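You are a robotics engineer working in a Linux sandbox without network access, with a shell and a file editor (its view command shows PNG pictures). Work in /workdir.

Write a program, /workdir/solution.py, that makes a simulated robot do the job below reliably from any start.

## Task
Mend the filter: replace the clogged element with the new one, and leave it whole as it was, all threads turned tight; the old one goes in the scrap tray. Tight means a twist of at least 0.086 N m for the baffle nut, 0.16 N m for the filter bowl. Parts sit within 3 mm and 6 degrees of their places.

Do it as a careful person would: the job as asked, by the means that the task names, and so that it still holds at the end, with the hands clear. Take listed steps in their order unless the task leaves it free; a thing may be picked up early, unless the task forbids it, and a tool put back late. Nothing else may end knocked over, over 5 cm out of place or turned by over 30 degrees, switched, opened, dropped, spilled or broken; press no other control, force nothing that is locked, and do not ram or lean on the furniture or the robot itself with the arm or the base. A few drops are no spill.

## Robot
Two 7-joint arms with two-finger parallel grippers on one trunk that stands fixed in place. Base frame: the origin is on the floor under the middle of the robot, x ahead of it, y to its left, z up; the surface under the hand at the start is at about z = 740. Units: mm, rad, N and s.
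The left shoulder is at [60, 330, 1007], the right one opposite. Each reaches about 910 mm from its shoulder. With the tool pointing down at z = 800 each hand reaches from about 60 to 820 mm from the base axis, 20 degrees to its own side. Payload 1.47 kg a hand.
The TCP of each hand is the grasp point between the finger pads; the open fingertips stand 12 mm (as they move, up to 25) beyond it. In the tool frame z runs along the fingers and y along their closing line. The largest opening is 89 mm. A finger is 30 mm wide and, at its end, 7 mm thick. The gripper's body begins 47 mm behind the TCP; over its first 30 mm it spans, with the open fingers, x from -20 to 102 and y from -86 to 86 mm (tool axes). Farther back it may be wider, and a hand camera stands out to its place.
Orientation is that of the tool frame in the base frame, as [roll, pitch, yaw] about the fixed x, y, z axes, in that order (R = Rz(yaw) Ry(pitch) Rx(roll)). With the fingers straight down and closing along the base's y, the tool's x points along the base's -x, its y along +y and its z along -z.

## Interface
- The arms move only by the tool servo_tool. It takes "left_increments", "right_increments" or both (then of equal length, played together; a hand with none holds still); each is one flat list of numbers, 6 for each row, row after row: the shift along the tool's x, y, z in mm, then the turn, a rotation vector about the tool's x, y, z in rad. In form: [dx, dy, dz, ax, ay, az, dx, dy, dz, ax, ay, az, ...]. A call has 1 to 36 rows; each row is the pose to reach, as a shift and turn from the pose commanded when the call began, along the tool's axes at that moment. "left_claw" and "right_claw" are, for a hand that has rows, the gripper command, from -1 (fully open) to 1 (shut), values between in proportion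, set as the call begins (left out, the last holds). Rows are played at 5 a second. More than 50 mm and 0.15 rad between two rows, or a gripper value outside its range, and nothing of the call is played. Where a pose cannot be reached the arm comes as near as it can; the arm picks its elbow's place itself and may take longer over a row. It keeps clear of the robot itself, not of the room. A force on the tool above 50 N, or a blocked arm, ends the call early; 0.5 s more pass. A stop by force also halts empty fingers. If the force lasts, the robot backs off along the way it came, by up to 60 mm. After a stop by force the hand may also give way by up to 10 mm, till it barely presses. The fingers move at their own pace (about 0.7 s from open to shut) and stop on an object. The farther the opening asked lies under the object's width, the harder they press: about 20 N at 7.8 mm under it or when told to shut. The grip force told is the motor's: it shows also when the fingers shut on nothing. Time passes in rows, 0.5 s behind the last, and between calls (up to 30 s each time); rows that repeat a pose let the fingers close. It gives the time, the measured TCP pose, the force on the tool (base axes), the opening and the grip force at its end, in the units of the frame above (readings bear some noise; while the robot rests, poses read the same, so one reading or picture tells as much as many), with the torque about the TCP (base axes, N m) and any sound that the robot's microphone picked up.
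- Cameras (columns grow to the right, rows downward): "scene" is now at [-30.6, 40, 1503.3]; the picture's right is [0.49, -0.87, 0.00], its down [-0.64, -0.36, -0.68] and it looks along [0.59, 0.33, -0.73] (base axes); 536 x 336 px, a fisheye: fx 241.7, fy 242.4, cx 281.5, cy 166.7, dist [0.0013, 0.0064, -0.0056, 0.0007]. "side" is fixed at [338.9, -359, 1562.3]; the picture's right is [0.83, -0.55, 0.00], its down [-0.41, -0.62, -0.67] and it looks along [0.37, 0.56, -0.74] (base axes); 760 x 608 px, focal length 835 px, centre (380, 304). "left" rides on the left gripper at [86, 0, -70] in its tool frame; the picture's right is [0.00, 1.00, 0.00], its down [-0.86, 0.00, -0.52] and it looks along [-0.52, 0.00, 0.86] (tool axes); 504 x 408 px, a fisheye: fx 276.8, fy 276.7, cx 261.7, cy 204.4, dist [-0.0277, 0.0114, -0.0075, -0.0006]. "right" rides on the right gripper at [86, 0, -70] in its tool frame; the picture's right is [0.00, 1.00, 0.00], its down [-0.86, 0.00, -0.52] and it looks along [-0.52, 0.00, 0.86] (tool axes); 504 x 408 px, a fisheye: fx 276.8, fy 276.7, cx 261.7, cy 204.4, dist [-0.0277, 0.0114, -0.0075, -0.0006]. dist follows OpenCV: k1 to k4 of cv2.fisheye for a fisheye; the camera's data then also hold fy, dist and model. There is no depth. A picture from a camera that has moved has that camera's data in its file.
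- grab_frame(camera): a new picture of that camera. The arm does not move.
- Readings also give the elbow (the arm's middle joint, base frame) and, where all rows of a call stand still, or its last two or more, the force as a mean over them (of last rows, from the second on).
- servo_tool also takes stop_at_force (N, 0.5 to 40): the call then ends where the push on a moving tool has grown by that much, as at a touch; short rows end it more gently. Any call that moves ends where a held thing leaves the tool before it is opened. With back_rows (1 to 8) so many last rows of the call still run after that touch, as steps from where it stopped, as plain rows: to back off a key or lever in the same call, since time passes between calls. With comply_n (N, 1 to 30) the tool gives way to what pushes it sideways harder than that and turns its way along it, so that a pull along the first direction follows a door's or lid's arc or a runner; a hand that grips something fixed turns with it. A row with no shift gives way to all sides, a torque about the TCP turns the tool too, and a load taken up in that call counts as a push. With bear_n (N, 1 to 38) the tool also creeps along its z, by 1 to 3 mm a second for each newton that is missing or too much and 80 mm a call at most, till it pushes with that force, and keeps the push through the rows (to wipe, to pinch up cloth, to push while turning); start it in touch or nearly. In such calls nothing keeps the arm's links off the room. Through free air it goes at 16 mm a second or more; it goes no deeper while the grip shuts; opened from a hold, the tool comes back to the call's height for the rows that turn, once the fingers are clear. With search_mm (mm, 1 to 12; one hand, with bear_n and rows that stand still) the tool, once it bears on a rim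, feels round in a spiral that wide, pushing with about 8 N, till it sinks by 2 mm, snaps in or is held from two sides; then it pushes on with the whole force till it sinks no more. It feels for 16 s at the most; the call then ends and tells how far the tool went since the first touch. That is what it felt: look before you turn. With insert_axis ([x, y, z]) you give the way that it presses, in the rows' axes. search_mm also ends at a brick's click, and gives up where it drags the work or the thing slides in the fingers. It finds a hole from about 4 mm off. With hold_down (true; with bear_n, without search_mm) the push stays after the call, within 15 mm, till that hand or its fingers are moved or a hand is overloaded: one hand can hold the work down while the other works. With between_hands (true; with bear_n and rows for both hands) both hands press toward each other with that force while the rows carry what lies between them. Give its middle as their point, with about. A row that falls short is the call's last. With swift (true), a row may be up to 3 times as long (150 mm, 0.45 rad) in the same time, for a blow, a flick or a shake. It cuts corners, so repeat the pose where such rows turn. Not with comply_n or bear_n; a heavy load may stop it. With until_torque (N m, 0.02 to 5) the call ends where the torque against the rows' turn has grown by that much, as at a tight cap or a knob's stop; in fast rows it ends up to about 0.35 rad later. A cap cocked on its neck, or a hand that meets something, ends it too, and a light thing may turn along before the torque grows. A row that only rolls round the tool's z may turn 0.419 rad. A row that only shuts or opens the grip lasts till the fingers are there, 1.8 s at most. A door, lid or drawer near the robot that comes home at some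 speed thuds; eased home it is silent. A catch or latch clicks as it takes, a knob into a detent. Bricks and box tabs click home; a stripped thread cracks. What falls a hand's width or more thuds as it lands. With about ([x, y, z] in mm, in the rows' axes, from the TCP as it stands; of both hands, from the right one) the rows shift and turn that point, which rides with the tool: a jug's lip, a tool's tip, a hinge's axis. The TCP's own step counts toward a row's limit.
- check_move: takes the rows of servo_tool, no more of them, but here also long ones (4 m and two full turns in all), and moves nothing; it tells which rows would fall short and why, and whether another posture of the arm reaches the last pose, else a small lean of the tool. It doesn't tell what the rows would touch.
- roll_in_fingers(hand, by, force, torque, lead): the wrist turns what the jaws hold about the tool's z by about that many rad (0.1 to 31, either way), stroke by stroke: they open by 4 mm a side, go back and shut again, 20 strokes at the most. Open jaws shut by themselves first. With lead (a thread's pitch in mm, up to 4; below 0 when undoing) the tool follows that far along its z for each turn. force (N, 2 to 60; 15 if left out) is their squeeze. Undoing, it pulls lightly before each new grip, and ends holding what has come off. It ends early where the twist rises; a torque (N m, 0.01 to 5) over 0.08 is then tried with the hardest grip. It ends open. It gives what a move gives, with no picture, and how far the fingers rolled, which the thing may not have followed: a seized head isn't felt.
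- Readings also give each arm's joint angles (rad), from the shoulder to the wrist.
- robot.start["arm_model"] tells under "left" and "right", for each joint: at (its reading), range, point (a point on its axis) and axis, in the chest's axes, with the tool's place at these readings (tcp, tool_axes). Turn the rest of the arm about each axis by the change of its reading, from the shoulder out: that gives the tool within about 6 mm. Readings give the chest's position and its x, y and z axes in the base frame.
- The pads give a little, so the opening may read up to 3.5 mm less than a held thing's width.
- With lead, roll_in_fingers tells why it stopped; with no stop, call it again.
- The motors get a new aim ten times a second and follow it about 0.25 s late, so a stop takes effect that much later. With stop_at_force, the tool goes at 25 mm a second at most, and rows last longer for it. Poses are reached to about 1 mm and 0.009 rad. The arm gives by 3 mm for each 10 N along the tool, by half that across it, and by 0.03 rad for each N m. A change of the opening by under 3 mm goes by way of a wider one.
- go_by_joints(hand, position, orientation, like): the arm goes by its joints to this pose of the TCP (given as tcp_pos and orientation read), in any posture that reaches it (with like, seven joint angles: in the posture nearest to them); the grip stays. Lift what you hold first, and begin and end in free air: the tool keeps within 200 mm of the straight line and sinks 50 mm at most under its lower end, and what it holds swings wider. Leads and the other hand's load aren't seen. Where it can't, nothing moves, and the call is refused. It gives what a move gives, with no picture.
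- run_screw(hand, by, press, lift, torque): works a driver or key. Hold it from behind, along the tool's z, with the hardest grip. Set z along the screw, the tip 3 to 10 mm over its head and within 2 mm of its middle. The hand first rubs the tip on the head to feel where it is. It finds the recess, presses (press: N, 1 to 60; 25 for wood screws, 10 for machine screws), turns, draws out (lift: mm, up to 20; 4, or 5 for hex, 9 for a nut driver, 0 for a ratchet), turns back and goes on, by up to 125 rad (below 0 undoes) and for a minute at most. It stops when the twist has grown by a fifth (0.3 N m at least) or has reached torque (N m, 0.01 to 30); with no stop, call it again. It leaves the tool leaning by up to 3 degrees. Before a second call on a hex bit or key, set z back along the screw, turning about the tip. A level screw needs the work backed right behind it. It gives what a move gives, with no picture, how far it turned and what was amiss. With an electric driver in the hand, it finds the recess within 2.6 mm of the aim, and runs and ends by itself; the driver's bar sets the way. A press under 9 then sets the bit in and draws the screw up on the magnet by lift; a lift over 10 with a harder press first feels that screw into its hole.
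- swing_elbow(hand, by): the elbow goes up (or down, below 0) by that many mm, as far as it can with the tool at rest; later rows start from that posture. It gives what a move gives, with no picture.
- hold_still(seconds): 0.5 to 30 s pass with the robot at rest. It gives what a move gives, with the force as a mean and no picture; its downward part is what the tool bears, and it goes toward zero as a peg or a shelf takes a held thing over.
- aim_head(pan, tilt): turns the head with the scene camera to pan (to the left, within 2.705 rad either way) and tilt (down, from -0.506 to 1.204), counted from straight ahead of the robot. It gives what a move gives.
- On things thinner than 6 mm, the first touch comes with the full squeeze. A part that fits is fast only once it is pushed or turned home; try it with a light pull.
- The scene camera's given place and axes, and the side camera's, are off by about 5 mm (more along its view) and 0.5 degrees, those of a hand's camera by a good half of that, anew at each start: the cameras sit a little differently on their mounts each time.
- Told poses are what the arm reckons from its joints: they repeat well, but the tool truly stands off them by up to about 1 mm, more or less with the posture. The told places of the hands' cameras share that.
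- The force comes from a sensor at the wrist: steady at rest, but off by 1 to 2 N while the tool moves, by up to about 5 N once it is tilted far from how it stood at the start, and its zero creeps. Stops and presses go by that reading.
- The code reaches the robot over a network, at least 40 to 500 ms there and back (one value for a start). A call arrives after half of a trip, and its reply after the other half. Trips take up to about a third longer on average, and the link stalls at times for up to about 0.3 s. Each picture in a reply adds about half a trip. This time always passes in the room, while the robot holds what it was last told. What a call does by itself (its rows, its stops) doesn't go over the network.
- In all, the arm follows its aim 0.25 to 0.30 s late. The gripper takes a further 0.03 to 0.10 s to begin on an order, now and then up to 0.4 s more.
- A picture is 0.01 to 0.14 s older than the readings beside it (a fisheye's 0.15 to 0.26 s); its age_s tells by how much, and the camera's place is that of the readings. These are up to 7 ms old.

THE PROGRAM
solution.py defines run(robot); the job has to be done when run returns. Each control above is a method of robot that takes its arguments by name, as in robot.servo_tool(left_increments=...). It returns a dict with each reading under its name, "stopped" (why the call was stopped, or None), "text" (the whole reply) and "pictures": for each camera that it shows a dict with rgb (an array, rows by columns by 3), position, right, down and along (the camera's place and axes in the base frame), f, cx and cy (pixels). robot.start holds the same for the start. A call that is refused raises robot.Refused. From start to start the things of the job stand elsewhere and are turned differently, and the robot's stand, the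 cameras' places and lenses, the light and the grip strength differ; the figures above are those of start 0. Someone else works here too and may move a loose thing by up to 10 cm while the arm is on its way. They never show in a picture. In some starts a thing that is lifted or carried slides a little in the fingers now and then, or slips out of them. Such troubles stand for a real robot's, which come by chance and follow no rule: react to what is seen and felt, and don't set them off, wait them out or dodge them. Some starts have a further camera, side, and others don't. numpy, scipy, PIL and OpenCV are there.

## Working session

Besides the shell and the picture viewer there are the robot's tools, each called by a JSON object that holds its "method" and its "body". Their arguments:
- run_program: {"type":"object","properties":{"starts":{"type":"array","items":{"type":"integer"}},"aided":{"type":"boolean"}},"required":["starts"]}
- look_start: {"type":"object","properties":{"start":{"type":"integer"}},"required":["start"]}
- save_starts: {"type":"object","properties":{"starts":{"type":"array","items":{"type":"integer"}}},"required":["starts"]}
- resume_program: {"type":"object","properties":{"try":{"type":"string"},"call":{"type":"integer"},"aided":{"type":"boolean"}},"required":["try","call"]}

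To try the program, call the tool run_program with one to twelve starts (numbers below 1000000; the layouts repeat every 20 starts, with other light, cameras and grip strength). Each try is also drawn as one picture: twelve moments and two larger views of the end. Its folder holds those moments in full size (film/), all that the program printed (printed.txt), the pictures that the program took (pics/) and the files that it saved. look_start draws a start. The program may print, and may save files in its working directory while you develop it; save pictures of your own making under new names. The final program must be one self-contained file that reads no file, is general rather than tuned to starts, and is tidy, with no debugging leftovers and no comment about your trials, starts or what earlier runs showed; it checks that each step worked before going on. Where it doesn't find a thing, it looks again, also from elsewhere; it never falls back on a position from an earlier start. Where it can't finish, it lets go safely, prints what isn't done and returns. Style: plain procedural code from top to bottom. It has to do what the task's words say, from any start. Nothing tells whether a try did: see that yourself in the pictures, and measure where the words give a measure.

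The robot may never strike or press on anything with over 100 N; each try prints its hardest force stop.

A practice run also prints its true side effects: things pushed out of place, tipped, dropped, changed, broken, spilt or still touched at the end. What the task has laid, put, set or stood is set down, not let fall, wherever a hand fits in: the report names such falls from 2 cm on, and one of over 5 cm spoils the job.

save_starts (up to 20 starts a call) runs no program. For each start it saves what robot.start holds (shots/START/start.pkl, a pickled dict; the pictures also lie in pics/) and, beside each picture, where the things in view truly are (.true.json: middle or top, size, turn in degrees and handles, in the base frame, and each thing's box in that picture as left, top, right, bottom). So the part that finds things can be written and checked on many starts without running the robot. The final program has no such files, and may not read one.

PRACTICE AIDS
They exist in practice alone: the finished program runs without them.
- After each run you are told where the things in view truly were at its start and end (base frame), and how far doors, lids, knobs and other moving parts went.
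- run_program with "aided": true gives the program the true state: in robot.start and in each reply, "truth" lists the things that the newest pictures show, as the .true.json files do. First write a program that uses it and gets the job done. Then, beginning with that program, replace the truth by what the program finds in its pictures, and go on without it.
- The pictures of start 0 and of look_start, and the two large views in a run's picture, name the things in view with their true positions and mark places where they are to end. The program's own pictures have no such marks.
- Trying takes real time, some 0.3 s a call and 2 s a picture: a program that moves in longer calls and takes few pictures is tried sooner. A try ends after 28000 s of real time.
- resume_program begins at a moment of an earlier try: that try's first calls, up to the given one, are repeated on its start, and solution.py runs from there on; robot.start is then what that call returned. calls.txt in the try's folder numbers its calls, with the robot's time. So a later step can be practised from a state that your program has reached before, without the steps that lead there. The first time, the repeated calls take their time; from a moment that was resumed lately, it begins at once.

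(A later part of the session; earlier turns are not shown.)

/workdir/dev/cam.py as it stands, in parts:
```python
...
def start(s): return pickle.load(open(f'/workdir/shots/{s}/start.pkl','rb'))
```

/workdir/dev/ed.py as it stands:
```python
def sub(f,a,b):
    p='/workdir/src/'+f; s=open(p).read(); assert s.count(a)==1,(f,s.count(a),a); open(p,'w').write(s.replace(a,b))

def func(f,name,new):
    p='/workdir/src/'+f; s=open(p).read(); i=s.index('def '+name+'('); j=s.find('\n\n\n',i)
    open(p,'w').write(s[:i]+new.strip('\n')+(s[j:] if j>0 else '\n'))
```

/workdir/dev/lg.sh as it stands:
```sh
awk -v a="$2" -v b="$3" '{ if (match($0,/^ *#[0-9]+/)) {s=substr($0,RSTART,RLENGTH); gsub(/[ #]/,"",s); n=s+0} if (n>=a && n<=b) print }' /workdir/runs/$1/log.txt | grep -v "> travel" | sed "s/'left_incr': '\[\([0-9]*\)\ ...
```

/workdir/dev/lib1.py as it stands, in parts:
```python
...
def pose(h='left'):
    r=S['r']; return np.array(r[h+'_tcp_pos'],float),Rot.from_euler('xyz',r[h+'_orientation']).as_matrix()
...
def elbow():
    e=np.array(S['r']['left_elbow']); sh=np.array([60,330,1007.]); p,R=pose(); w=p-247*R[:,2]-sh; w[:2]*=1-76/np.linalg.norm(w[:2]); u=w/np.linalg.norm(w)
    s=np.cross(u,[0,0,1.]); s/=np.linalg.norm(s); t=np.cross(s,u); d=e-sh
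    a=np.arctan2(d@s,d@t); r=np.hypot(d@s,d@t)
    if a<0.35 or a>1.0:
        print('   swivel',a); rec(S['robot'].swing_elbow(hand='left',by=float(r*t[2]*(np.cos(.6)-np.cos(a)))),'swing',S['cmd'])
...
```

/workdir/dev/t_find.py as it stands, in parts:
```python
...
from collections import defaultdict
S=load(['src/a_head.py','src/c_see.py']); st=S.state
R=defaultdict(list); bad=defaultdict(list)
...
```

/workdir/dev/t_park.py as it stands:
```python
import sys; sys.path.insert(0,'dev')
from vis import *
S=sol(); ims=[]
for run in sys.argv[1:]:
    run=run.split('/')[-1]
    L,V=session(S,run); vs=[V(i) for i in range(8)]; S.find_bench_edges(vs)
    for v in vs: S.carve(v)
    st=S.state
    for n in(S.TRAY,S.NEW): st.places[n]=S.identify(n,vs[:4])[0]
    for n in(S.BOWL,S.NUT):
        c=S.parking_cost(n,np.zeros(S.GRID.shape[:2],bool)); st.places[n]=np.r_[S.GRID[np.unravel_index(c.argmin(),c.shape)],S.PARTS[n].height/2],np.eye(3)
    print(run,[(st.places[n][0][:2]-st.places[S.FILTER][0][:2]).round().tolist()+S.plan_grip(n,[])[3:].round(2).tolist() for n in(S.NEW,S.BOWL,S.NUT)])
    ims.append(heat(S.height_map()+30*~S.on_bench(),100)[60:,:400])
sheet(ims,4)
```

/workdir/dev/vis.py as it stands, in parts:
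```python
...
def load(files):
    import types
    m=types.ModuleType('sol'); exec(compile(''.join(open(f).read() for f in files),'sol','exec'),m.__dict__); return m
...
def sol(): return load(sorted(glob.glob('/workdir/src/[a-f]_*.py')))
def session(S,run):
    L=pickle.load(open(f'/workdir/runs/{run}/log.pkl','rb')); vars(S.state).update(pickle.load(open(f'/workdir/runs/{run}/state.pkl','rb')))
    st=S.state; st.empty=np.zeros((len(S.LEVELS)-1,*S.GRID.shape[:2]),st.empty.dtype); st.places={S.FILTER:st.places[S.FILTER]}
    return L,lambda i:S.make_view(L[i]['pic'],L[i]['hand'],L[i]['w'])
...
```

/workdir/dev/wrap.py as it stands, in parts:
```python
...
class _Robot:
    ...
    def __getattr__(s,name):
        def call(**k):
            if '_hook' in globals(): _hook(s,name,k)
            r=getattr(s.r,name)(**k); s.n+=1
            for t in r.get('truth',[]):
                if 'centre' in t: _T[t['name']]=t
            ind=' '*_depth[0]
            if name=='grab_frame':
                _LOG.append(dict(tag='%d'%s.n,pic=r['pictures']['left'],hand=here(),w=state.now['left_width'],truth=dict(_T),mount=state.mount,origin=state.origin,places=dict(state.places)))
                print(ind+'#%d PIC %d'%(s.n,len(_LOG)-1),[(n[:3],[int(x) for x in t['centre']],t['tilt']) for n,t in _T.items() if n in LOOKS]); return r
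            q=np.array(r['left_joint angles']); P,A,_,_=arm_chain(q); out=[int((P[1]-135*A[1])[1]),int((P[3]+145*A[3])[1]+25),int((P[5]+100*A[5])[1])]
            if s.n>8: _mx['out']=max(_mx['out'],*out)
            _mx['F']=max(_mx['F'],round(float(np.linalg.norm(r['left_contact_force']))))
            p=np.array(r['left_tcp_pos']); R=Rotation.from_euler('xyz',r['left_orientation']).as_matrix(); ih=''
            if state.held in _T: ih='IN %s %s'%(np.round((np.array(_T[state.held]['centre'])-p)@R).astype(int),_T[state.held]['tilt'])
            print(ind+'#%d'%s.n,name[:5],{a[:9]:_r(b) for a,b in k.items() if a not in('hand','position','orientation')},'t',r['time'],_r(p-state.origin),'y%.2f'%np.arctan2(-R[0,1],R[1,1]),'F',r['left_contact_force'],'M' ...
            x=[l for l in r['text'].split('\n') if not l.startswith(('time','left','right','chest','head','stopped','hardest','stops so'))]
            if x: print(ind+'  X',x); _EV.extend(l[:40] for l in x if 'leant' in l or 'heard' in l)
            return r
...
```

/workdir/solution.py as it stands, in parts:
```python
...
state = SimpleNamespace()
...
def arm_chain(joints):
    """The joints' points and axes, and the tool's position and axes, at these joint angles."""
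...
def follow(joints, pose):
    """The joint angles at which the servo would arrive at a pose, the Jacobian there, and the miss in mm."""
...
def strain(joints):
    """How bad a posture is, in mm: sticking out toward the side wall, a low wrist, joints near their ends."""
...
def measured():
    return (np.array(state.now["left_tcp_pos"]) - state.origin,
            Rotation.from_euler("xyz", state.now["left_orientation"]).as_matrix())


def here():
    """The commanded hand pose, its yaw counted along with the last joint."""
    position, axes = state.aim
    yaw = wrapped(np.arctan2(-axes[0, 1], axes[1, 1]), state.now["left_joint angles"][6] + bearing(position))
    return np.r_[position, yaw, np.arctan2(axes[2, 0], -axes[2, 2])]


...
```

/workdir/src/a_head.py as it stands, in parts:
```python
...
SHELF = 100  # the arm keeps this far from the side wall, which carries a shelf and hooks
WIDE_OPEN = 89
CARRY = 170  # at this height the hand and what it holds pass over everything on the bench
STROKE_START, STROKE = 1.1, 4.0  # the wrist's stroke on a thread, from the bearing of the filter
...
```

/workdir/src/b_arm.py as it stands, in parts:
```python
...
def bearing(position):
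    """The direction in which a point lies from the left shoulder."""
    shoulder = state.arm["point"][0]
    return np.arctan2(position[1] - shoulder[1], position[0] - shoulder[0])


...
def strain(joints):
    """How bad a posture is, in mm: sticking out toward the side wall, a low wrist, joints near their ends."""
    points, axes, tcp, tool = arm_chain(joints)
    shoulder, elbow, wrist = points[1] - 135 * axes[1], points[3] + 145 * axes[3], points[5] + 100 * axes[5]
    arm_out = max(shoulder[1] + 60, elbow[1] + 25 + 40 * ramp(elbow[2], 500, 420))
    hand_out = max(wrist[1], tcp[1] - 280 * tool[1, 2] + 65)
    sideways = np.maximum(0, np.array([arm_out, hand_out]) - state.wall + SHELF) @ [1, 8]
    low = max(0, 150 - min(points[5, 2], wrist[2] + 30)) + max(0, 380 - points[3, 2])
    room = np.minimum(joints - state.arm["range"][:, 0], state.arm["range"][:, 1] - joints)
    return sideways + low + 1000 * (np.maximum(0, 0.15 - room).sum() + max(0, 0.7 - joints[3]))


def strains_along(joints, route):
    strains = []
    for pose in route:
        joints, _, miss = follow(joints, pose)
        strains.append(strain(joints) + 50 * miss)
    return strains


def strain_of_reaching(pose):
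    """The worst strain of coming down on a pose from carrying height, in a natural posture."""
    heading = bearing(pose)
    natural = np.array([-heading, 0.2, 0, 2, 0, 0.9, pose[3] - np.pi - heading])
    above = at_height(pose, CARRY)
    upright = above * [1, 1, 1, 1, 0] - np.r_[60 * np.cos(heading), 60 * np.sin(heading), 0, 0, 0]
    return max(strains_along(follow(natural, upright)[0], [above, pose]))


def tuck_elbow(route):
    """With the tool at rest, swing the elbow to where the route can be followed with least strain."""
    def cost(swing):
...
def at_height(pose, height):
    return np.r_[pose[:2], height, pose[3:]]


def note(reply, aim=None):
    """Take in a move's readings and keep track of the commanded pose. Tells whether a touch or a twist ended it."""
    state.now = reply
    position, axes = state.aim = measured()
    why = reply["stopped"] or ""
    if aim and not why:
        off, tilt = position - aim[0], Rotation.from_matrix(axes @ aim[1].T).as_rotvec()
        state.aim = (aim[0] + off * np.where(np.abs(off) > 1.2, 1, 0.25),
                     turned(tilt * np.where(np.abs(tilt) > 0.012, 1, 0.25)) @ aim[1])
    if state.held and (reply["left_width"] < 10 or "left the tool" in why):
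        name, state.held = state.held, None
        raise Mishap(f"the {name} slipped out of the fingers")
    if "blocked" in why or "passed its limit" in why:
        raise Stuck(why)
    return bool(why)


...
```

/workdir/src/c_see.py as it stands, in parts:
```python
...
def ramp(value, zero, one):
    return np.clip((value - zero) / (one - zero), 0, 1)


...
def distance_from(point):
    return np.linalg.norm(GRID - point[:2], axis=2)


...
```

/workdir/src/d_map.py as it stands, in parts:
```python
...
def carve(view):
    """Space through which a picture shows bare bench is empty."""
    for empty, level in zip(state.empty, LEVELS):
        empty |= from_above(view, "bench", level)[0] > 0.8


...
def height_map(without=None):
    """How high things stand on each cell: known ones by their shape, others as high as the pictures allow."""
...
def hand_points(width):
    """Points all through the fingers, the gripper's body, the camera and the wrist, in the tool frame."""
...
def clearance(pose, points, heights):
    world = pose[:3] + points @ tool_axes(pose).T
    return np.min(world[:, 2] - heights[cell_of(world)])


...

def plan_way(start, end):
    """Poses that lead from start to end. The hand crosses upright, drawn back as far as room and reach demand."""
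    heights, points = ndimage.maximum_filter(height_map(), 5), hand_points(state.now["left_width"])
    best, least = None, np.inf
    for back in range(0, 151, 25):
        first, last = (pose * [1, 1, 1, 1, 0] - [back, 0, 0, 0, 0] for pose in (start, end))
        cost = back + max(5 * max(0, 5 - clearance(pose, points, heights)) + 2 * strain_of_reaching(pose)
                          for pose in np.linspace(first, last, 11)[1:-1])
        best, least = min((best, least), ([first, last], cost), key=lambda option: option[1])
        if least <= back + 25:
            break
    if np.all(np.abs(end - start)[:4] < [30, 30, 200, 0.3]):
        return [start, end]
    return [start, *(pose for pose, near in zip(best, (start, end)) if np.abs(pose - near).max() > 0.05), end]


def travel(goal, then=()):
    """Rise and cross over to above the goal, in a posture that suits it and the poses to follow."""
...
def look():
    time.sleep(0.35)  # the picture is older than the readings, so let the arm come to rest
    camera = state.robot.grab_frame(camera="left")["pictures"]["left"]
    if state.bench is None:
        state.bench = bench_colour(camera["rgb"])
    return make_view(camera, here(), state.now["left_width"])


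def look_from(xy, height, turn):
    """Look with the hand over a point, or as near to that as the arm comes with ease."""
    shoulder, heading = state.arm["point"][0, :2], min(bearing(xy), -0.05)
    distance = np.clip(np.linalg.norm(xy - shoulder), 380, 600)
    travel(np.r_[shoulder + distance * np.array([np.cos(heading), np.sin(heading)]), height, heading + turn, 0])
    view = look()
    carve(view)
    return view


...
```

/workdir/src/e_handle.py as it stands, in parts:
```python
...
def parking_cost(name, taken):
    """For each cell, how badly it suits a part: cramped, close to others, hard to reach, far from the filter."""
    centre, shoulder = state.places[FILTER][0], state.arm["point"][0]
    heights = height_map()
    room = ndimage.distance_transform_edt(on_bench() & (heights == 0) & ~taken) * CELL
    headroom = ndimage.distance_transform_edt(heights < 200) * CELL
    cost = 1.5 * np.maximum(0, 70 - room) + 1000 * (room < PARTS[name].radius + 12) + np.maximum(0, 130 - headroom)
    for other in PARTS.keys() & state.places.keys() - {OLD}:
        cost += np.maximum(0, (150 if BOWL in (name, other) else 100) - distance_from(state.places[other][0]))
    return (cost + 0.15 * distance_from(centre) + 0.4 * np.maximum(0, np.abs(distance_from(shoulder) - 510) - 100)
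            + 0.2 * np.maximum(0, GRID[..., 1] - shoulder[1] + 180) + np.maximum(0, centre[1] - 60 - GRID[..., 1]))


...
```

```bash
cd /workdir && sh dev/lg.sh 015_start34 174 192 170 | grep -v "PIC\|still_there"; echo;  grep -A26 "> plan_grip new" runs/011_start14/log.txt | grep "#\|plan_grip" | grep -v PIC | head -14| sed "s/'left_incr': //; s/servo //; s/, / /g; s/^ *//; s/'//g" | cut -c1-150; ls runs/015_start34/film
```

```text
#174 {18} t 332.1 [642.6 46.9 170.39] y1.23 F [-0.3 -0.3 0.2] M 0.01 w 38.7 q [ 0.6  0.7 -1.5] [216 372 168]  
#175 go_by {like: [7]} t 333.7 [642.1 47.5 170.39] y1.23 F [-0.2 -0.6 0.1] M 0.01 w 38.7 q [ 0.6  0.7 -1.5] [218 368 167]  
#176 {18} t 335.2 [726.3 92.4 169.49] y0.98 F [-0.3 -0.7 -0.2] M 0.02 w 38.7 q [ 0.4  1.2 -1.8] [203 393 210]  
#177 go_by {like: [7]} t 337.0 [726.0 92.3 169.79] y0.98 F [-0.1 -0.3 0.2] M 0.0 w 38.7 q [ 0.4  1.2 -1.8] [204 392 209]  
#178 {12} t 338.2 [730.6 95.2 170.39] y0.97 F [-0.4 -0.8 0.2] M 0.01 w 38.7 q [ 0.5  1.  -1.9] [210 371 185]  
#179 {6 claw: 0.1} t 339.7 [730.5 94.8 170.59] y0.97 F [-0.4 -0.6 0.5] M 0.01 w 39.9 q [ 0.5  1.  -1.9] [210 371 184]  
#181 {30} t 342.1 [730.9 94.4 85.69] y0.96 F [-0.1 -0.3 0.3] M 0.01 w 39.9 q [ 0.5  1.  -1.8] [212 362 182]  
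#183 {6} t 343.7 [731.9 95.7 80.59] y0.97 F [-0.4 -0.3 0.8] M 0.0 w 39.9 q [ 0.5  1.1 -1.8] [211 362 183]  
#184 {84 sf: 3} t 348.0 [732.1 96.4 40.99] y0.97 F [-0.4 -0.6 0.4] M 0.01 w 39.9 q [ 0.5  1.1 -1.8] [211 360 184]  
> close_on new element
#185 {6 claw: 1.0} t 349.1 [732.1 95.6 40.89] y0.97 F [-0.4 -0.5 0.7] M 0.01 w 24.3 q [ 0.5  1.1 -1.8] [211 360 184]  
< close_on True 
#186 {66} t 352.2 [731.4 96.8 169.39] y0.97 F [-0.1 -0.1 0.1] M 0.01 w 24.3 q [ 0.5  1.  -1.8] [209 374 185] IN [ 0 -1 23] 0 
< pick_up -0.15 
> park new element -0.15
#187 go_by {like: [7]} t 354.6 [731.7 95.6 170.09] y0.97 F [-0.2 -0.6 -0.1] M 0.02 w 24.3 q [ 0.4  1.  -1.8] [206 380 185] IN [ 0 -1 24] 0 
#188 go_by {like: [7]} t 355.9 [731.6 96.0 169.59] y0.97 F [-0.3 0.0 0.3] M 0.0 w 24.3 q [ 0.3  1.  -1.7] [200 389 187] IN [ 0  0 23] 0 
#189 {12} t 357.8 [729.4 95.5 169.99] y0.97 F [-0.1 -0.7 0.7] M 0.0 w 24.3 q [ 0.2  1.2 -1.7] [198 372 219] IN [ 0 -1 24] 8 
#190 go_by {like: [7]} t 359.3 [728.0 96.6 169.69] y0.97 F [0.2 -0.4 0.2] M 0.0 w 24.3 q [ 0.2  1.2 -1.8] [199 384 218] IN [ 0  0 23] 8 
#191 {24} t 360.9 [695.7 142.8 169.89] y1.22 F [-0.2 -0.2 0.0] M -0.01 w 24.3 q [-0.1  0.8 -1.4] [195 463 266] IN [ 0  0 20] 8 row 4 the arm was blocked; the commanded po
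X [the left forearm leant on something up to 37 N]
Stopped: stopped in row 4 the arm was blocked; the commanded pose is now the measured one. Not done: install the new element install the baffle nut install the filter bow
> withdraw
> feel_down [695.7 142.8 30.0 1.22 -0.0] 5
#192 {192 sf: 3} t 364.0 [693.9 130.4 134.69] y1.20 F [-0.7 -1.6 1.1] M -0.01 w 24.3 q [-0.1  0.8 -1.4] [195 462 255] IN [ 0 -1 20] 8 row 13 the arm was blocked (forearm 
X [the left forearm leant on something up to 57 N]
The hand could not be taken clear: stopped in row 13 the arm was blocked (forearm on something outside); the commanded pose is now the measured one.

> plan_grip new element
< plan_grip [730.2 100.72 40.95 2.57 0.2] 
#175 {[18]} t 307.7 [553.9 2.7 169.39] y2.03 F [0.3 -0.6 -0.6] M 0.01 w 37.2 q [ 1.   0.5 -0.7] [262 338 137]  
#176 {[18]} t 309.2 [642.9 52.7 170.79] y2.30 F [0.1 -0.2 -0.1] M 0.01 w 37.2 q [ 0.9  0.6 -0.7] [244 339 187]  
#177 {[18]} t 311.2 [730.6 99.9 170.89] y2.57 F [0.4 -0.2 0.1] M 0.01 w 37.2 q [ 0.7  0.8 -0.5] [224 352 229]  
#178 {[6] left_claw: 0.1} t 313.4 [730.0 100.8 170.59] y2.57 F [0.5 -0.3 -0.1] M 0.01 w 39.5 q [ 0.7  0.8 -0.5] [224 352 230]  
#180 {[30]} t 315.5 [730.5 101.1 86.69] y2.57 F [0.1 -0.3 0.0] M 0.01 w 39.5 q [ 0.7  0.9 -0.6] [225 337 225]  
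#182 {[6]} t 316.9 [730.0 101.8 80.49] y2.57 F [0.2 0.0 -0.1] M 0.0 w 39.5 q [ 0.7  0.9 -0.6] [224 336 226]  
#183 {[84] stop_at_f: 3} t 320.3 [730.0 100.6 40.89] y2.57 F [0.2 -0.2 -0.1] M 0.01 w 39.5 q [ 0.7  1.  -0.6] [223 333 224]  
> plan_grip new element
< plan_grip [644.05 217.63 39.0 4.11 0.0] 
#196 {[78]} t 342.5 [644.6 217.9 170.09] y-2.17 F [0.1 0.2 0.7] M 0.01 w 38.5 q [0.9 0.7 0.8] [246 339 303]  
#197 {[6] left_claw: 0.1} t 343.9 [644.8 217.2 169.89] y-2.17 F [0.0 -0.4 0.0] M 0.01 w 39.5 q [0.9 0.7 0.8] [246 339 303]  
#199 {[30]} t 346.0 [644.2 217.6 84.49] y-2.17 F [-0.1 -0.5 0.0] M 0.02 w 39.5 q [0.9 0.8 0.7] [243 319 298]  
00_0s.png
01_24s.png
02_43s.png
03_68s.png
04_88s.png
05_110s.png
06_133s.png
07_173s.png
08_203s.png
09_253s.png
10_297s.png
11_364s.png
```

View /workdir/runs/015_start34/film.png

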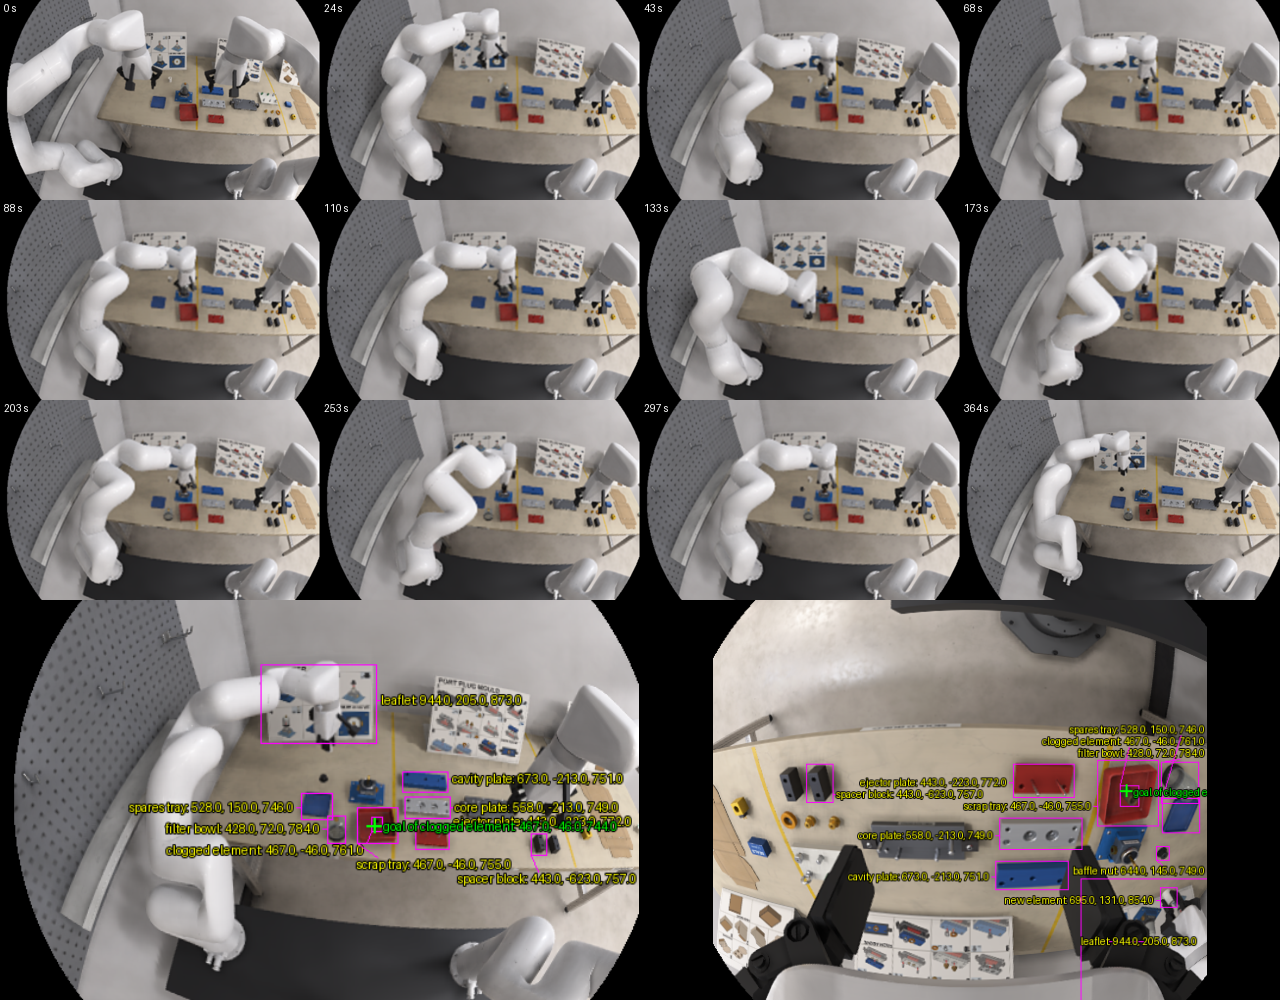

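```bash
cd /workdir && cat src/[a-f]_*.py > solution.py && cat >> solution.py <<'E'

def run(robot):
    vars(state).update(robot=robot, now=robot.start, chest=np.array(robot.start["chest position"]), origin=np.array([0,0,740.]), wall=535, held=None)
    import pickle
    state.arm=pickle.load(open('/workdir/runs/015_start34/state.pkl','rb'))['arm']
    state.aim=measured(); q=np.array(robot.start['left_joint angles']); np.set_printoptions(precision=2,suppress=True)
    p=here(); print(q)
    for g in np.linspace(p,[695.7,142.8,170,1.22,0],5):
        q,_,m=follow(q,g); P,A,_,_=arm_chain(q); print(q,P[3],P[3]+145*A[3],round(strain(q)))
E
```

```text
(no output)
```

{"method": "resume_program", "body": {"try": "015_start34", "call": 190}}

```text
start 34: the program ran to its end; ended at 359 s after 0 calls; force stops 0; side effects: filter element is still touched; picture: runs/016_start34/film.png
truly, at the start (base frame, mm): new element middle [734.0, 99.0, 757.0], turned 127.0 degrees; baffle nut middle [598.0, -10.0, 827.0], turned -90.0 degrees; filter bowl middle [598.0, -10.0, 828.0], turned -90.0 degrees; clogged element middle [598.0, -10.0, 801.0], turned -90.0 degrees; scrap tray top [467.0, -46.0, 744.0], turned -172.0 degrees; ejector plate middle [443.0, -223.0, 772.0], turned -90.0 degrees; scrap tray middle [467.0, -46.0, 755.0], turned -172.0 degrees; spares tray middle [528.0, 150.0, 746.0], turned -90.0 degrees; core plate middle [558.0, -213.0, 749.0], turned -90.0 degrees
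truly, at the end (base frame, mm): new element middle [728.0, 96.0, 886.0], turned 127.0 degrees; baffle nut middle [644.0, 145.0, 749.0], turned -145.0 degrees; filter bowl middle [428.0, 72.0, 784.0], turned -46.0 degrees; clogged element middle [467.0, -46.0, 761.0], turned -20.0 degrees; scrap tray top [467.0, -46.0, 744.0], turned -172.0 degrees; leaflet middle [944.0, 205.0, 873.0], turned -82.0 degrees; spares tray middle [528.0, 150.0, 746.0], turned -90.0 degrees; scrap tray middle [467.0, -46.0, 755.0], turned -172.0 degrees; cavity plate middle [673.0, -213.0, 751.0], turned -90.0 degrees; ejector plate middle [443.0, -223.0, 772.0], turned -90.0 degrees; core plate middle [558.0, -213.0, 749.0], turned -90.0 degrees; spacer block middle [443.0, -623.0, 757.0], turned -90.0 degrees
[ 0.25  1.17  0.42  0.41 -0.39  1.59 -1.76]
[ 0.25  1.17  0.39  0.42 -0.36  1.59 -1.76] [334.07 238.14 338.13] [388.9  362.26 287.01] 323
[ 0.14  1.    0.46  0.75 -0.39  1.45 -1.66] [325.7  268.13 386.08] [378.75 391.69 331.83] 22
[ 0.09  0.91  0.47  0.91 -0.37  1.39 -1.59] [317.64 283.26 408.57] [368.83 408.63 356.73] 39
[ 0.05  0.85  0.47  1.03 -0.36  1.34 -1.53] [309.48 294.56 425.44] [358.79 421.72 376.18] 52
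[ 0.01  0.79  0.47  1.13 -0.34  1.3  -1.47] [301.07 303.77 439.62] [348.41 432.67 393.02] 63
```

```bash
cd /workdir && python3 - <<'E'
import sys,re; sys.path.insert(0,'dev')
from ed import *
sub('b_arm.py','''    sideways = np.maximum(0, np.array([arm_out, hand_out]) - state.wall + SHELF) @ [1, 8]
''','''    over = max(arm_out, hand_out) - state.wall + SHELF
''')
sub('b_arm.py','''    return sideways + low + 1000 * (np.maximum(0, 0.15 - room).sum() + max(0, 0.7 - joints[3]))
''','''    cramped = np.maximum(0, 0.15 - room).sum() + max(0, 0.7 - joints[3])
    return max(0, over + 15) + 12 * max(0, over) + low + 1000 * cramped
''')
func('b_arm.py','strain_of_reaching','''
def strain_of_reaching(pose):
    """The worst strain of coming down on a pose from carrying height, with the elbow tucked in as need be."""
    heading, above, least = bearing(pose), at_height(pose, CARRY), np.inf
    upright = above * [1, 1, 1, 1, 0] - np.r_[60 * np.cos(heading), 60 * np.sin(heading), 0, 0, 0]
    for tuck in (0, 0.5, 1):
        if least > 5:
            joints = np.array([-heading, 0.2, 0, 2, 0, 0.9, pose[3] - np.pi - heading]) + tuck * TUCK
            least = min(least, max(strains_along(follow(joints, upright)[0], [above, pose])))
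    return least
''')
sub('a_head.py','''WIDE_OPEN = 89
''','''TUCK = np.array([1.3, 0.4, -1.3, 0, 0.5, 0.2, -0.3])  # change of the joint angles that brings the elbow in
WIDE_OPEN = 89
''')
func('d_map.py','plan_way','''
def plan_way(start, end):
    """Poses that lead from start to end. The hand crosses upright, drawn back as far as room and reach demand."""
    if np.all(np.abs(end - start)[:4] < [30, 30, 200, 0.3]):
        return [start, end]
    heights, points = ndimage.maximum_filter(height_map(), 5), hand_points(state.now["left_width"])
    best, least = None, np.inf
    for back in range(0, 201, 25):
        if back < least:
            way = np.linspace(start, end, 11) * [1, 1, 1, 1, 0]
            way[:, 0] -= back * np.linspace(*ramp(np.array([start[0], end[0]]), 350, 600), 11)
            cost = (back + 10 * max(0, 5 - min(clearance(pose, points, heights) for pose in way[1:-1]))
                    + 3 * max(0, max(map(strain_of_reaching, way[::2])) - 20))
            best, least = min((best, least), (way[[0, -1]], cost), key=lambda option: option[1])
    return [start, *(pose for pose, near in zip(best, (start, end)) if np.abs(pose - near).max() > 0.05), end]
''')
from vis import *
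S=sol(); L,V=session(S,'015_start34'); t=time.time()
for yaw in(1.3,4.5):
  for x in range(780,200,-60): print(x,' '.join('%4d'%min(999,S.strain_of_reaching(np.r_[x,y,40,S.bearing([x,y])+yaw,0])) for y in range(420,-200,-50)))
  break
print(time.time()-t)
S.state.now={'left_width':25}
for i in range(8): S.carve(V(i))
t=time.time(); print(S.plan_way(np.r_[731,96,170,.97,-.15],np.r_[560,280,170,1.6,-.15]),time.time()-t)
E
```

```text
780  999  999  999  999  999  999  999  999  999  999  999  999  999
720  661   19    4    0    0    0   15  442  999  999  999  999  999
660  651   13    3    0    0    0    0    4    0   14  999  999  999
600  651   14    0    0    0    0    0    0    0    0    0  526  999
540  652   28    0    0    0    0    0    0    0    0    0    0   16
480  652   14    5   40   98   12    0    0    0    0    0    0    0
420  652  367  342  514  632  685  444  124    0    0    0    0    0
360  651  368  608  784  901  968  720  363    8    0    0    0    0
300  651  541  802  977  999  999  999  640  138    0    0    0    0
240  771  611  999  999  999  999  999  925  323    0    0    0    0
2.1286392211914062
[array([731.  ,  96.  , 170.  ,   0.97,  -0.15]), array([706.  ,  96.  , 170.  ,   0.97,  -0.  ]), array([539. , 280. , 170. ,   1.6,  -0. ]), array([560.  , 280.  , 170.  ,   1.6 ,  -0.15])] 0.12955546379089355
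```

```bash
cd /workdir && cat > dev/t_k.py <<'E'
import sys; sys.path.insert(0,'dev')
from vis import *
S=sol(); L,V=session(S,'015_start34')
def circle(pose):
    h=S.bearing(pose); q0=S.follow(np.array([1.2-h,.6,-1.2,2,.5,1.1,pose[3]-np.pi-h-.3]),pose)[0]; out=[]
    for side in(-1,1):
        q=q0; way=side*np.linalg.svd(S.follow(q,pose)[1])[2][-1]; o=[]
        for k in range(20):
            q,J,m=S.follow(q+.12*way,pose); f=np.linalg.svd(J)[2][-1]; way=f*np.sign(f@way); o.append(q)
        out=out[::-1]+o
    return out
for x,y in((540,300),(480,220),(420,300),(420,200),(420,100),(360,300),(360,200),(360,100),(300,100)):
    c=circle(np.r_[x,y,100,S.bearing([x,y])+1.3,0]); s=[S.strain(q) for q in c]; q=c[np.argmin(s)]; P,A,_,_=S.arm_chain(q)
    print(x,y,round(min(s)),q,'sh',round((P[1]-135*A[1])[1]),'el',(P[3]+145*A[3]).round(),'n<30',sum(np.array(s)<30))
E
python3 dev/t_k.py
```

```text
540 300 0 [ 1.32  1.12 -1.55  2.07  1.18  1.35 -2.6 ] sh 297 el [162. 148. 524.] n<30 17
480 220 0 [ 1.66  1.19 -1.65  2.24  1.22  1.39 -2.67] sh 342 el [ 82. 111. 515.] n<30 17
420 300 0 [ 1.73  1.13 -1.75  2.5   1.16  1.32 -2.69] sh 351 el [ 54. 128. 530.] n<30 11
420 200 14 [ 1.91  1.17 -1.72  2.42  1.19  1.36 -2.69] sh 375 el [ 19. 121. 521.] n<30 3
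420 100 0 [ 1.8   0.18 -1.23  2.37  0.26  0.73 -2.03] sh 360 el [170. 371. 577.] n<30 16
360 300 33 [ 1.91  1.3  -1.86  2.69  1.2   1.45 -2.74] sh 375 el [-11. 100. 495.] n<30 0
360 200 260 [ 1.96  1.86 -1.9   2.58  1.45  1.99 -2.85] sh 381 el [-60.  28. 331.] n<30 0
360 100 434 [ 2.08  1.81 -1.88  2.41  1.5   1.96 -2.81] sh 395 el [-91.  46. 347.] n<30 0
300 100 764 [ 2.27  1.92 -1.91  2.56  1.49  2.05 -2.85] sh 417 el [-152.   79.  311.] n<30 0
```

```bash
cd /workdir && grep -l "leant" runs/*/*.txt; for f in $(grep -l "leant" runs/00*/log.txt runs/00*/printed.txt 2>/dev/null); do echo $f; grep -m2 -B1 "leant" $f | cut -c1-260; done; python3 - <<'E'
import glob,re,pickle
for f in sorted(glob.glob('runs/01[0-5]_*/log.txt')):
    fy=pickle.load(open(f.replace('log.txt','state.pkl'),'rb'))['places']['filter'][0][1]
    o=[(int(m.group(3))-fy,m.group(1)) for m in re.finditer(r' q \[([^\]]*)\] \[(-?\d+), (-?\d+), (-?\d+)\]',open(f).read())]
    if fy<50: print(f[5:16],round(o[0][0]),round(max(o[6:])[0]),max(o[6:])[1],end=' | ')
E
```

```text
runs/006_start6/printed.txt
runs/006_start7/printed.txt
runs/008_start10/log.txt
runs/008_start12/log.txt
runs/008_start13/log.txt
runs/008_start15/log.txt
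runs/008_start16/log.txt
runs/008_start2/log.txt
runs/008_start4/log.txt
runs/008_start5/log.txt
runs/008_start7/log.txt
runs/008_start9/log.txt
runs/011_start2/log.txt
runs/011_start2/printed.txt
runs/015_start34/log.txt
runs/015_start34/printed.txt
runs/008_start10/log.txt
spin -4.10 t 109.0 p [497.7, 88.6, 850.6] err [-0.4 -1.5  1.3] [ -9  -4 779] F [0.4, 0.2, -0.2] Mz -0.01 w 38.4 g 0.1 j7 -0.597 el [ 274  443 1180] IN [-2  0 23] 145.0 0 row 13 (left hand): the arm was blocked; the commanded pose
   X ['the left forearm leant on something, up to 20 N']
--
hold t 111.8 p [497.6, 88.6, 850.6]  F [0.2, 0.2, -0.2] Mz 0.0 w 38.4 g 0.1 j7 -0.597 el [ 274  443 1180] IN [-2  0 23] 145.0 0 
   X ['the left forearm leant on something, up to 13 N']
runs/008_start12/log.txt
spin -1.57 t 117.3 p [558.7, 152.6, 915.1] err [ 0.9 -2.3  4.4] [ 11 -16 202] F [0.2, 0.0, -0.7] Mz 0.01 w 49.9 g 27.6 j7 -0.492 el [ 244  435 1217] IN [1 0 7] -38.0 1 row 4 (left hand): the arm was blocked (forearm on somethin
   X ['the left forearm leant on something, up to 37 N']
runs/008_start13/log.txt
gbj t 6.5 p [492.6, 373.1, 1121.7]  F [0.5, -0.6, -0.1] Mz -0.01 w 88.9 g 0.0 j7 0.826 el [  63  336 1305]  ft hand): the arm was blocked (forearm on something outside
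   X ['the left forearm leant on something, up to 49 N', 'stopped (left hand): the arm was blocked (forearm on something outside); the commanded pose is now the measured one']
--
move t 10.5 p [493.1, 372.8, 1097.4] err [ 0.4 -0.4 97.4] [ 1  2 -4] F [1.1, -0.3, 0.2] Mz -0.06 w 88.9 g 0.0 j7 0.803 el [  62  336 1305]  row 3 (left hand): the arm was blocked; the commanded pose 
   X ['the left wrist leant on something, up to 25 N']
runs/008_start15/log.txt
move t 369.7 p [348.2, 162.3, 902.5] err [ 80.2 -57.7   2.5] [ 0 -2  1] F [0.1, -0.4, 0.1] Mz 0.0 w 76.0 g 0.0 j7 -0.414 el [ 132  521 1224]  row 2 (left hand): the arm was blocked (upper arm on someth
   X ['the left upper arm leant on something, up to 38 N']
--
move t 373.9 p [348.2, 162.3, 1000.3] err [-0.1 -0.2  0.3] [-4 -2  0] F [0.0, -0.6, -0.1] Mz -0.01 w 88.8 g 0.0 j7 -0.447 el [ 124  525 1222]  
   X ['the left upper arm leant on something, up to 20 N']
runs/008_start16/log.txt
move t 262.4 p [442.5, 101.9, 1005.3] err [ 24.5 -88.1 -14.7] [  0 -12  -3] F [0.3, -0.1, 0.5] Mz 0.0 w 89.0 g 0.1 j7 -1.676 el [ 225  468 1213] IN [ 64 -17 248] -114.0 0 row 2 (left hand): the arm was blocked (forearm on somethin
   X ['the left forearm leant on something, up to 40 N']
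runs/008_start2/log.txt
gbj t 4.9 p [352.5, 188.6, 1131.5]  F [-0.1, 0.2, -0.2] Mz -0.01 w 88.8 g 0.0 j7 -2.787 el [ -27  343 1291]  ft hand): the arm was blocked (forearm on something outside
   X ['the left forearm leant on something, up to 32 N', 'stopped (left hand): the arm was blocked (forearm on something outside); the commanded pose is now the measured one']
runs/008_start4/log.txt
move t 9.3 p [502.0, 179.2, 1039.6] err [-26.  -10.8  19.6] [21  9 -3] F [-2.4, -3.1, 0.6] Mz -0.03 w 88.7 g 0.1 j7 -2.635 el [  89  275 1298]  row 3 (left hand): the arm was blocked (upper arm on someth
   X ['the left upper arm leant on something, up to 113 N']
runs/008_start5/log.txt
gbj t 3.7 p [362.9, 153.7, 1103.8]  F [0.0, -0.4, 0.1] Mz 0.0 w 88.9 g 0.1 j7 -2.66 el [  -8  356 1296]  ft hand): the arm was blocked (forearm on something outside
   X ['the left forearm leant on something, up to 31 N', 'stopped (left hand): the arm was blocked (forearm on something outside); the commanded pose is now the measured one']
--
hold t 6.7 p [363.2, 154.0, 1103.7]  F [0.0, -0.4, 0.0] Mz -0.01 w 88.9 g 0.0 j7 -2.662 el [  -8  356 1296]  
   X ['the left forearm leant on something, up to 23 N']
runs/008_start7/log.txt
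move t 95.4 p [387.3, 50.8, 908.0] err [ 59.3 -29.2  -3. ] [0 0 7] F [-0.3, 0.1, -0.7] Mz -0.02 w 50.4 g 25.6 j7 -1.112 el [  40  248 1292] IN [0 0 6] -50.0 0 row 3 (left hand): the arm was blocked; the commanded pose 
   X ['the left upper arm leant on something, up to 27 N']
--
spin -1.28 t 101.8 p [388.6, 51.7, 1000.2] err [1.1 1.1 0.2] [   0   -1 1196] F [-0.3, 0.0, -0.2] Mz -0.02 w 88.9 g 0.0 j7 -1.237 el [  10  245 1288] IN [-137  -88  226] -123.0 80 row 2 (left hand): the arm was blocked (upper arm on someth
   X ['the left upper arm leant on something, up to 29 N']
runs/008_start9/log.txt
move t 89.3 p [488.7, 230.2, 909.5] err [  0.7 -19.8  -1.7] [1 0 1] F [-0.2, 0.1, -0.4] Mz -0.01 w 50.0 g 27.9 j7 -1.21 el [ 113  358 1299] IN [0 0 7] -50.0 0 row 4 (left hand): the arm was blocked (forearm on somethin
   X ['the left forearm leant on something, up to 52 N']
--
hold t 92.3 p [489.7, 230.7, 910.1]  F [0.1, 0.1, -0.4] Mz 0.0 w 50.0 g 28.2 j7 -1.213 el [ 113  357 1299] IN [1 0 7] -50.0 0 
   X ['the left forearm leant on something, up to 13 N']
runs/006_start6/printed.txt
spin -0.97 t 91.7 p [337.1, 313.2, 898.6] o [3.136, 0.004, -1.925] F [-0.1, 0.0, -0.1] M [-0.01, -0.02, 0.01] w 72.4 g 0.1 j7 -1.51 stop stopped in row 3 (left hand): the arm was blocked (forearm on somethin
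      ['the left forearm leant on something, up to 66 N', 'hardest press of base, trunk or arm so far: 66 N', 'stops so far: 1']
--
spin -4.10 t 432.2 p [497.5, 39.7, 846.5] o [-3.138, 0.005, -2.252] F [0.4, -1.2, -1.0] M [-0.12, 0.14, 0.03] w 50.4 g 25.3 j7 -1.094 stop stopped in row 11 (left hand): the arm was blocked (forearm on somethi
      ['the left forearm leant on something, up to 57 N', 'hardest press of base, trunk or arm so far: 66 N', 'stops so far: 2']
runs/006_start7/printed.txt
move t 83.4 p [372.7, 203.1, 905.9] o [-3.14, 0.0, -1.566] F [-0.3, 0.0, -0.6] M [0.0, -0.06, -0.02] w 49.9 g 25.5 j7 -0.993 stop stopped in row 8 (left hand): the arm was blocked; the commanded pose 
      ['the left upper arm leant on something, up to 37 N', 'stops so far: 1']
--
move t 85.0 p [337.7, 260.9, 800.4] o [3.141, -0.002, -1.574] F [-0.2, -0.1, -0.6] M [0.02, -0.04, -0.01] w 49.9 g 25.9 j7 -1.094 stop 
      ['the left upper arm leant on something, up to 25 N', 'stops so far: 1']
010_start0/ 502 399  0.7  0.  -2.2 | 011_start13 369 436 -1.8 -0.  -2.7 | 011_start14 511 459  0.9 -0.  -1.2 | 011_start2/ 513 451  0.5  0.  -2.2 | 012_start21 518 471  0.7 -0.  -2.3 | 012_start22 363 448  0.4  0.4 -2.7 | 012_start23 510 455  0.1  0.  -2.2 | 013_start21 518 452  0.9  0.1 -2.3 | 013_start24 514 463  0.2 -0.2 -1.3 | 013_start38 510 436  0.9  0.2 -2.4 | 013_start39 525 424 -0.7  0.2 -2.1 | 013_start8/ 515 465  0.2 -0.1 -1.2 | 015_start34 532 474 -0.1  0.8 -1.4 | 015_start8/ 515 421 -0.7  0.2 -2.1 | 
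```

```bash
cd /workdir; python3 - <<'E'
import sys,re; sys.path.insert(0,'dev')
from ed import *
sub('b_arm.py','shoulder[1] + 60, elbow[1] + 25 + 40 * ramp(elbow[2], 500, 420))','shoulder[1] + 50, elbow[1] + 10 + 25 * ramp(elbow[2], 500, 420))')
sub('b_arm.py','max(0, over + 15) + 12','max(0, over + 25) + 12')
func('d_map.py','plan_way','''
def within_reach(xy, near, far):
    """The point drawn in or pushed out to lie between these distances from the shoulder."""
    shoulder = state.arm["point"][0, :2]
    distance = np.linalg.norm(xy - shoulder)
    return shoulder + (xy - shoulder) * np.clip(distance, near, far) / distance


def plan_way(start, end):
    """Poses that lead from start to end. The hand crosses upright, drawn in as far as room and reach demand."""
    if np.all(np.abs(end - start)[:4] < [30, 30, 200, 0.3]):
        return [start, end]
    heights, points = ndimage.maximum_filter(height_map(), 5), hand_points(state.now["left_width"])
    best, least = None, np.inf
    for far in range(690, 440, -30):
        ends = np.array([[*within_reach(pose[:2], 440 * (abs(pose[4]) > 0.05), far), *pose[2:4], 0]
                         for pose in (start, end)])
        way, detour = np.linspace(*ends, 11), np.abs(ends - [start, end]).max()
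        if detour < least:
            cost = (detour + 10 * max(0, 5 - min(clearance(pose, points, heights) for pose in way[1:-1]))
                    + 3 * max(0, max(map(strain_of_reaching, way[::2])) - 30))
            best, least = min((best, least), (ends, cost), key=lambda option: option[1])
    return [start, *(pose for pose, near in zip(best, (start, end)) if np.abs(pose - near).max() > 0.05), end]
''')
func('d_map.py','look_from','''
def look_from(xy, height, turn):
    """Look with the hand over a point, or as near to that as the arm comes with ease."""
    xy = within_reach(np.minimum(xy, [np.inf, state.wall - SHELF - 135]), 450, 600)
    travel(np.r_[xy, height, bearing(xy) + turn, 0])
    view = look()
    carve(view)
    return view
''')
sub('e_handle.py','0.4 * np.maximum(0, np.abs(distance_from(shoulder) - 510) - 100)','0.6 * np.maximum(0, np.abs(distance_from(shoulder) - 530) - 80)')
sub('e_handle.py','[:8]]','[:12]]')
from vis import *
S=sol(); L,V=session(S,'015_start34'); t=time.time()
for x in range(720,200,-60): print(x,' '.join('%4d'%min(999,S.strain_of_reaching(np.r_[x,y,40,S.bearing([x,y])+1.3,0])) for y in range(420,-200,-50)))
S.state.now={'left_width':25}
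for i in range(8): S.carve(V(i))
t=time.time(); print(S.plan_way(np.r_[731,96,170,.97,-.15],np.r_[560,280,170,1.6,-.15]),time.time()-t)
E
sed -i "s/if s.n>8: _mx\['out'\]=max(_mx\['out'\],\*out)/if s.n>8 and FILTER in state.places: _mx['out']=max(_mx['out'],max(out)-round(state.places[FILTER][0][1]))/" dev/wrap.py
python3 dev/t_park.py runs/012_* runs/015_* | cut -c1-140; sh dev/build.sh dev
```

```text
720  671   29    4    0    0    0   11  439  999  999  999  999  999
660  661   23    0    0    0    0    4    0    0   14  999  999  999
600  661   24    0    0    0    0    3    0    0    0    0  526  999
540  662   38    0    0    0    0    0    0    0    0    0    0   16
480  662   24    5   16   21   12    0    3    0    0    0    0    0
420  662  182  222  394  512  500  259   18    0    0    0    0    0
360  661  248  488  664  781  787  535  178    3    0    0    0    0
300  661  421  682  857  955  999  882  455   19    0    0    0    0
240  781  453  999  999  999  999  999  740  138    0    0    0    0
[array([731.  ,  96.  , 170.  ,   0.97,  -0.15]), array([711.52, 102.79, 170.  ,   0.97,   0.  ]), array([560. , 280. , 170. ,   1.6,   0. ]), array([560.  , 280.  , 170.  ,   1.6 ,  -0.15])] 0.04280996322631836
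012_start21 [[-83.0, 64.0, 1.7, 0.0], [-164.0, -61.0, 1.21, 0.0], [112.0, 19.0, 1.21, 0.0]]
012_start22 [[91.0, 8.0, 2.58, 0.0], [-116.0, -2.0, 1.36, 0.0], [0.0, 94.0, 3.03, 0.0]]
012_start23 [[-102.0, -26.0, 1.14, 0.0], [92.0, 83.0, 0.88, 0.0], [-156.0, 59.0, 1.4, 0.0]]
012_start32 [[-73.0, 277.0, 1.37, 0.0], [-112.0, 1.0, 1.24, 0.0], [4.0, 89.0, 4.65, 0.0]]
012_start35 [[-92.0, 261.0, 1.57, 0.0], [116.0, 1.0, 1.26, 0.0], [-112.0, -59.0, 1.28, 0.0]]
012_start37 [[-95.0, 27.0, 0.09, 0.0], [-164.0, -62.0, 1.28, 0.0], [-172.0, 90.0, 1.55, 0.0]]
015_start12 [[-74.0, 278.0, 1.57, 0.0], [-116.0, 1.0, 1.23, 0.0], [4.0, 89.0, 4.65, 0.0]]
015_start31 [[89.0, 3.0, 2.56, 0.2], [-116.0, 2.0, 1.23, 0.0], [-176.0, 138.0, 1.26, 0.0]]
015_start34 [[136.0, 108.0, 0.97, -0.15], [-169.0, 83.0, 1.29, 0.0], [47.0, 159.0, 1.4, 0.0]]
015_start8 [[113.0, 34.0, 5.46, 0.0], [-114.0, -25.0, 1.33, 0.0], [106.0, -57.0, 0.53, 0.0]]
(981, 1600, 3)
1187 solution.py
```

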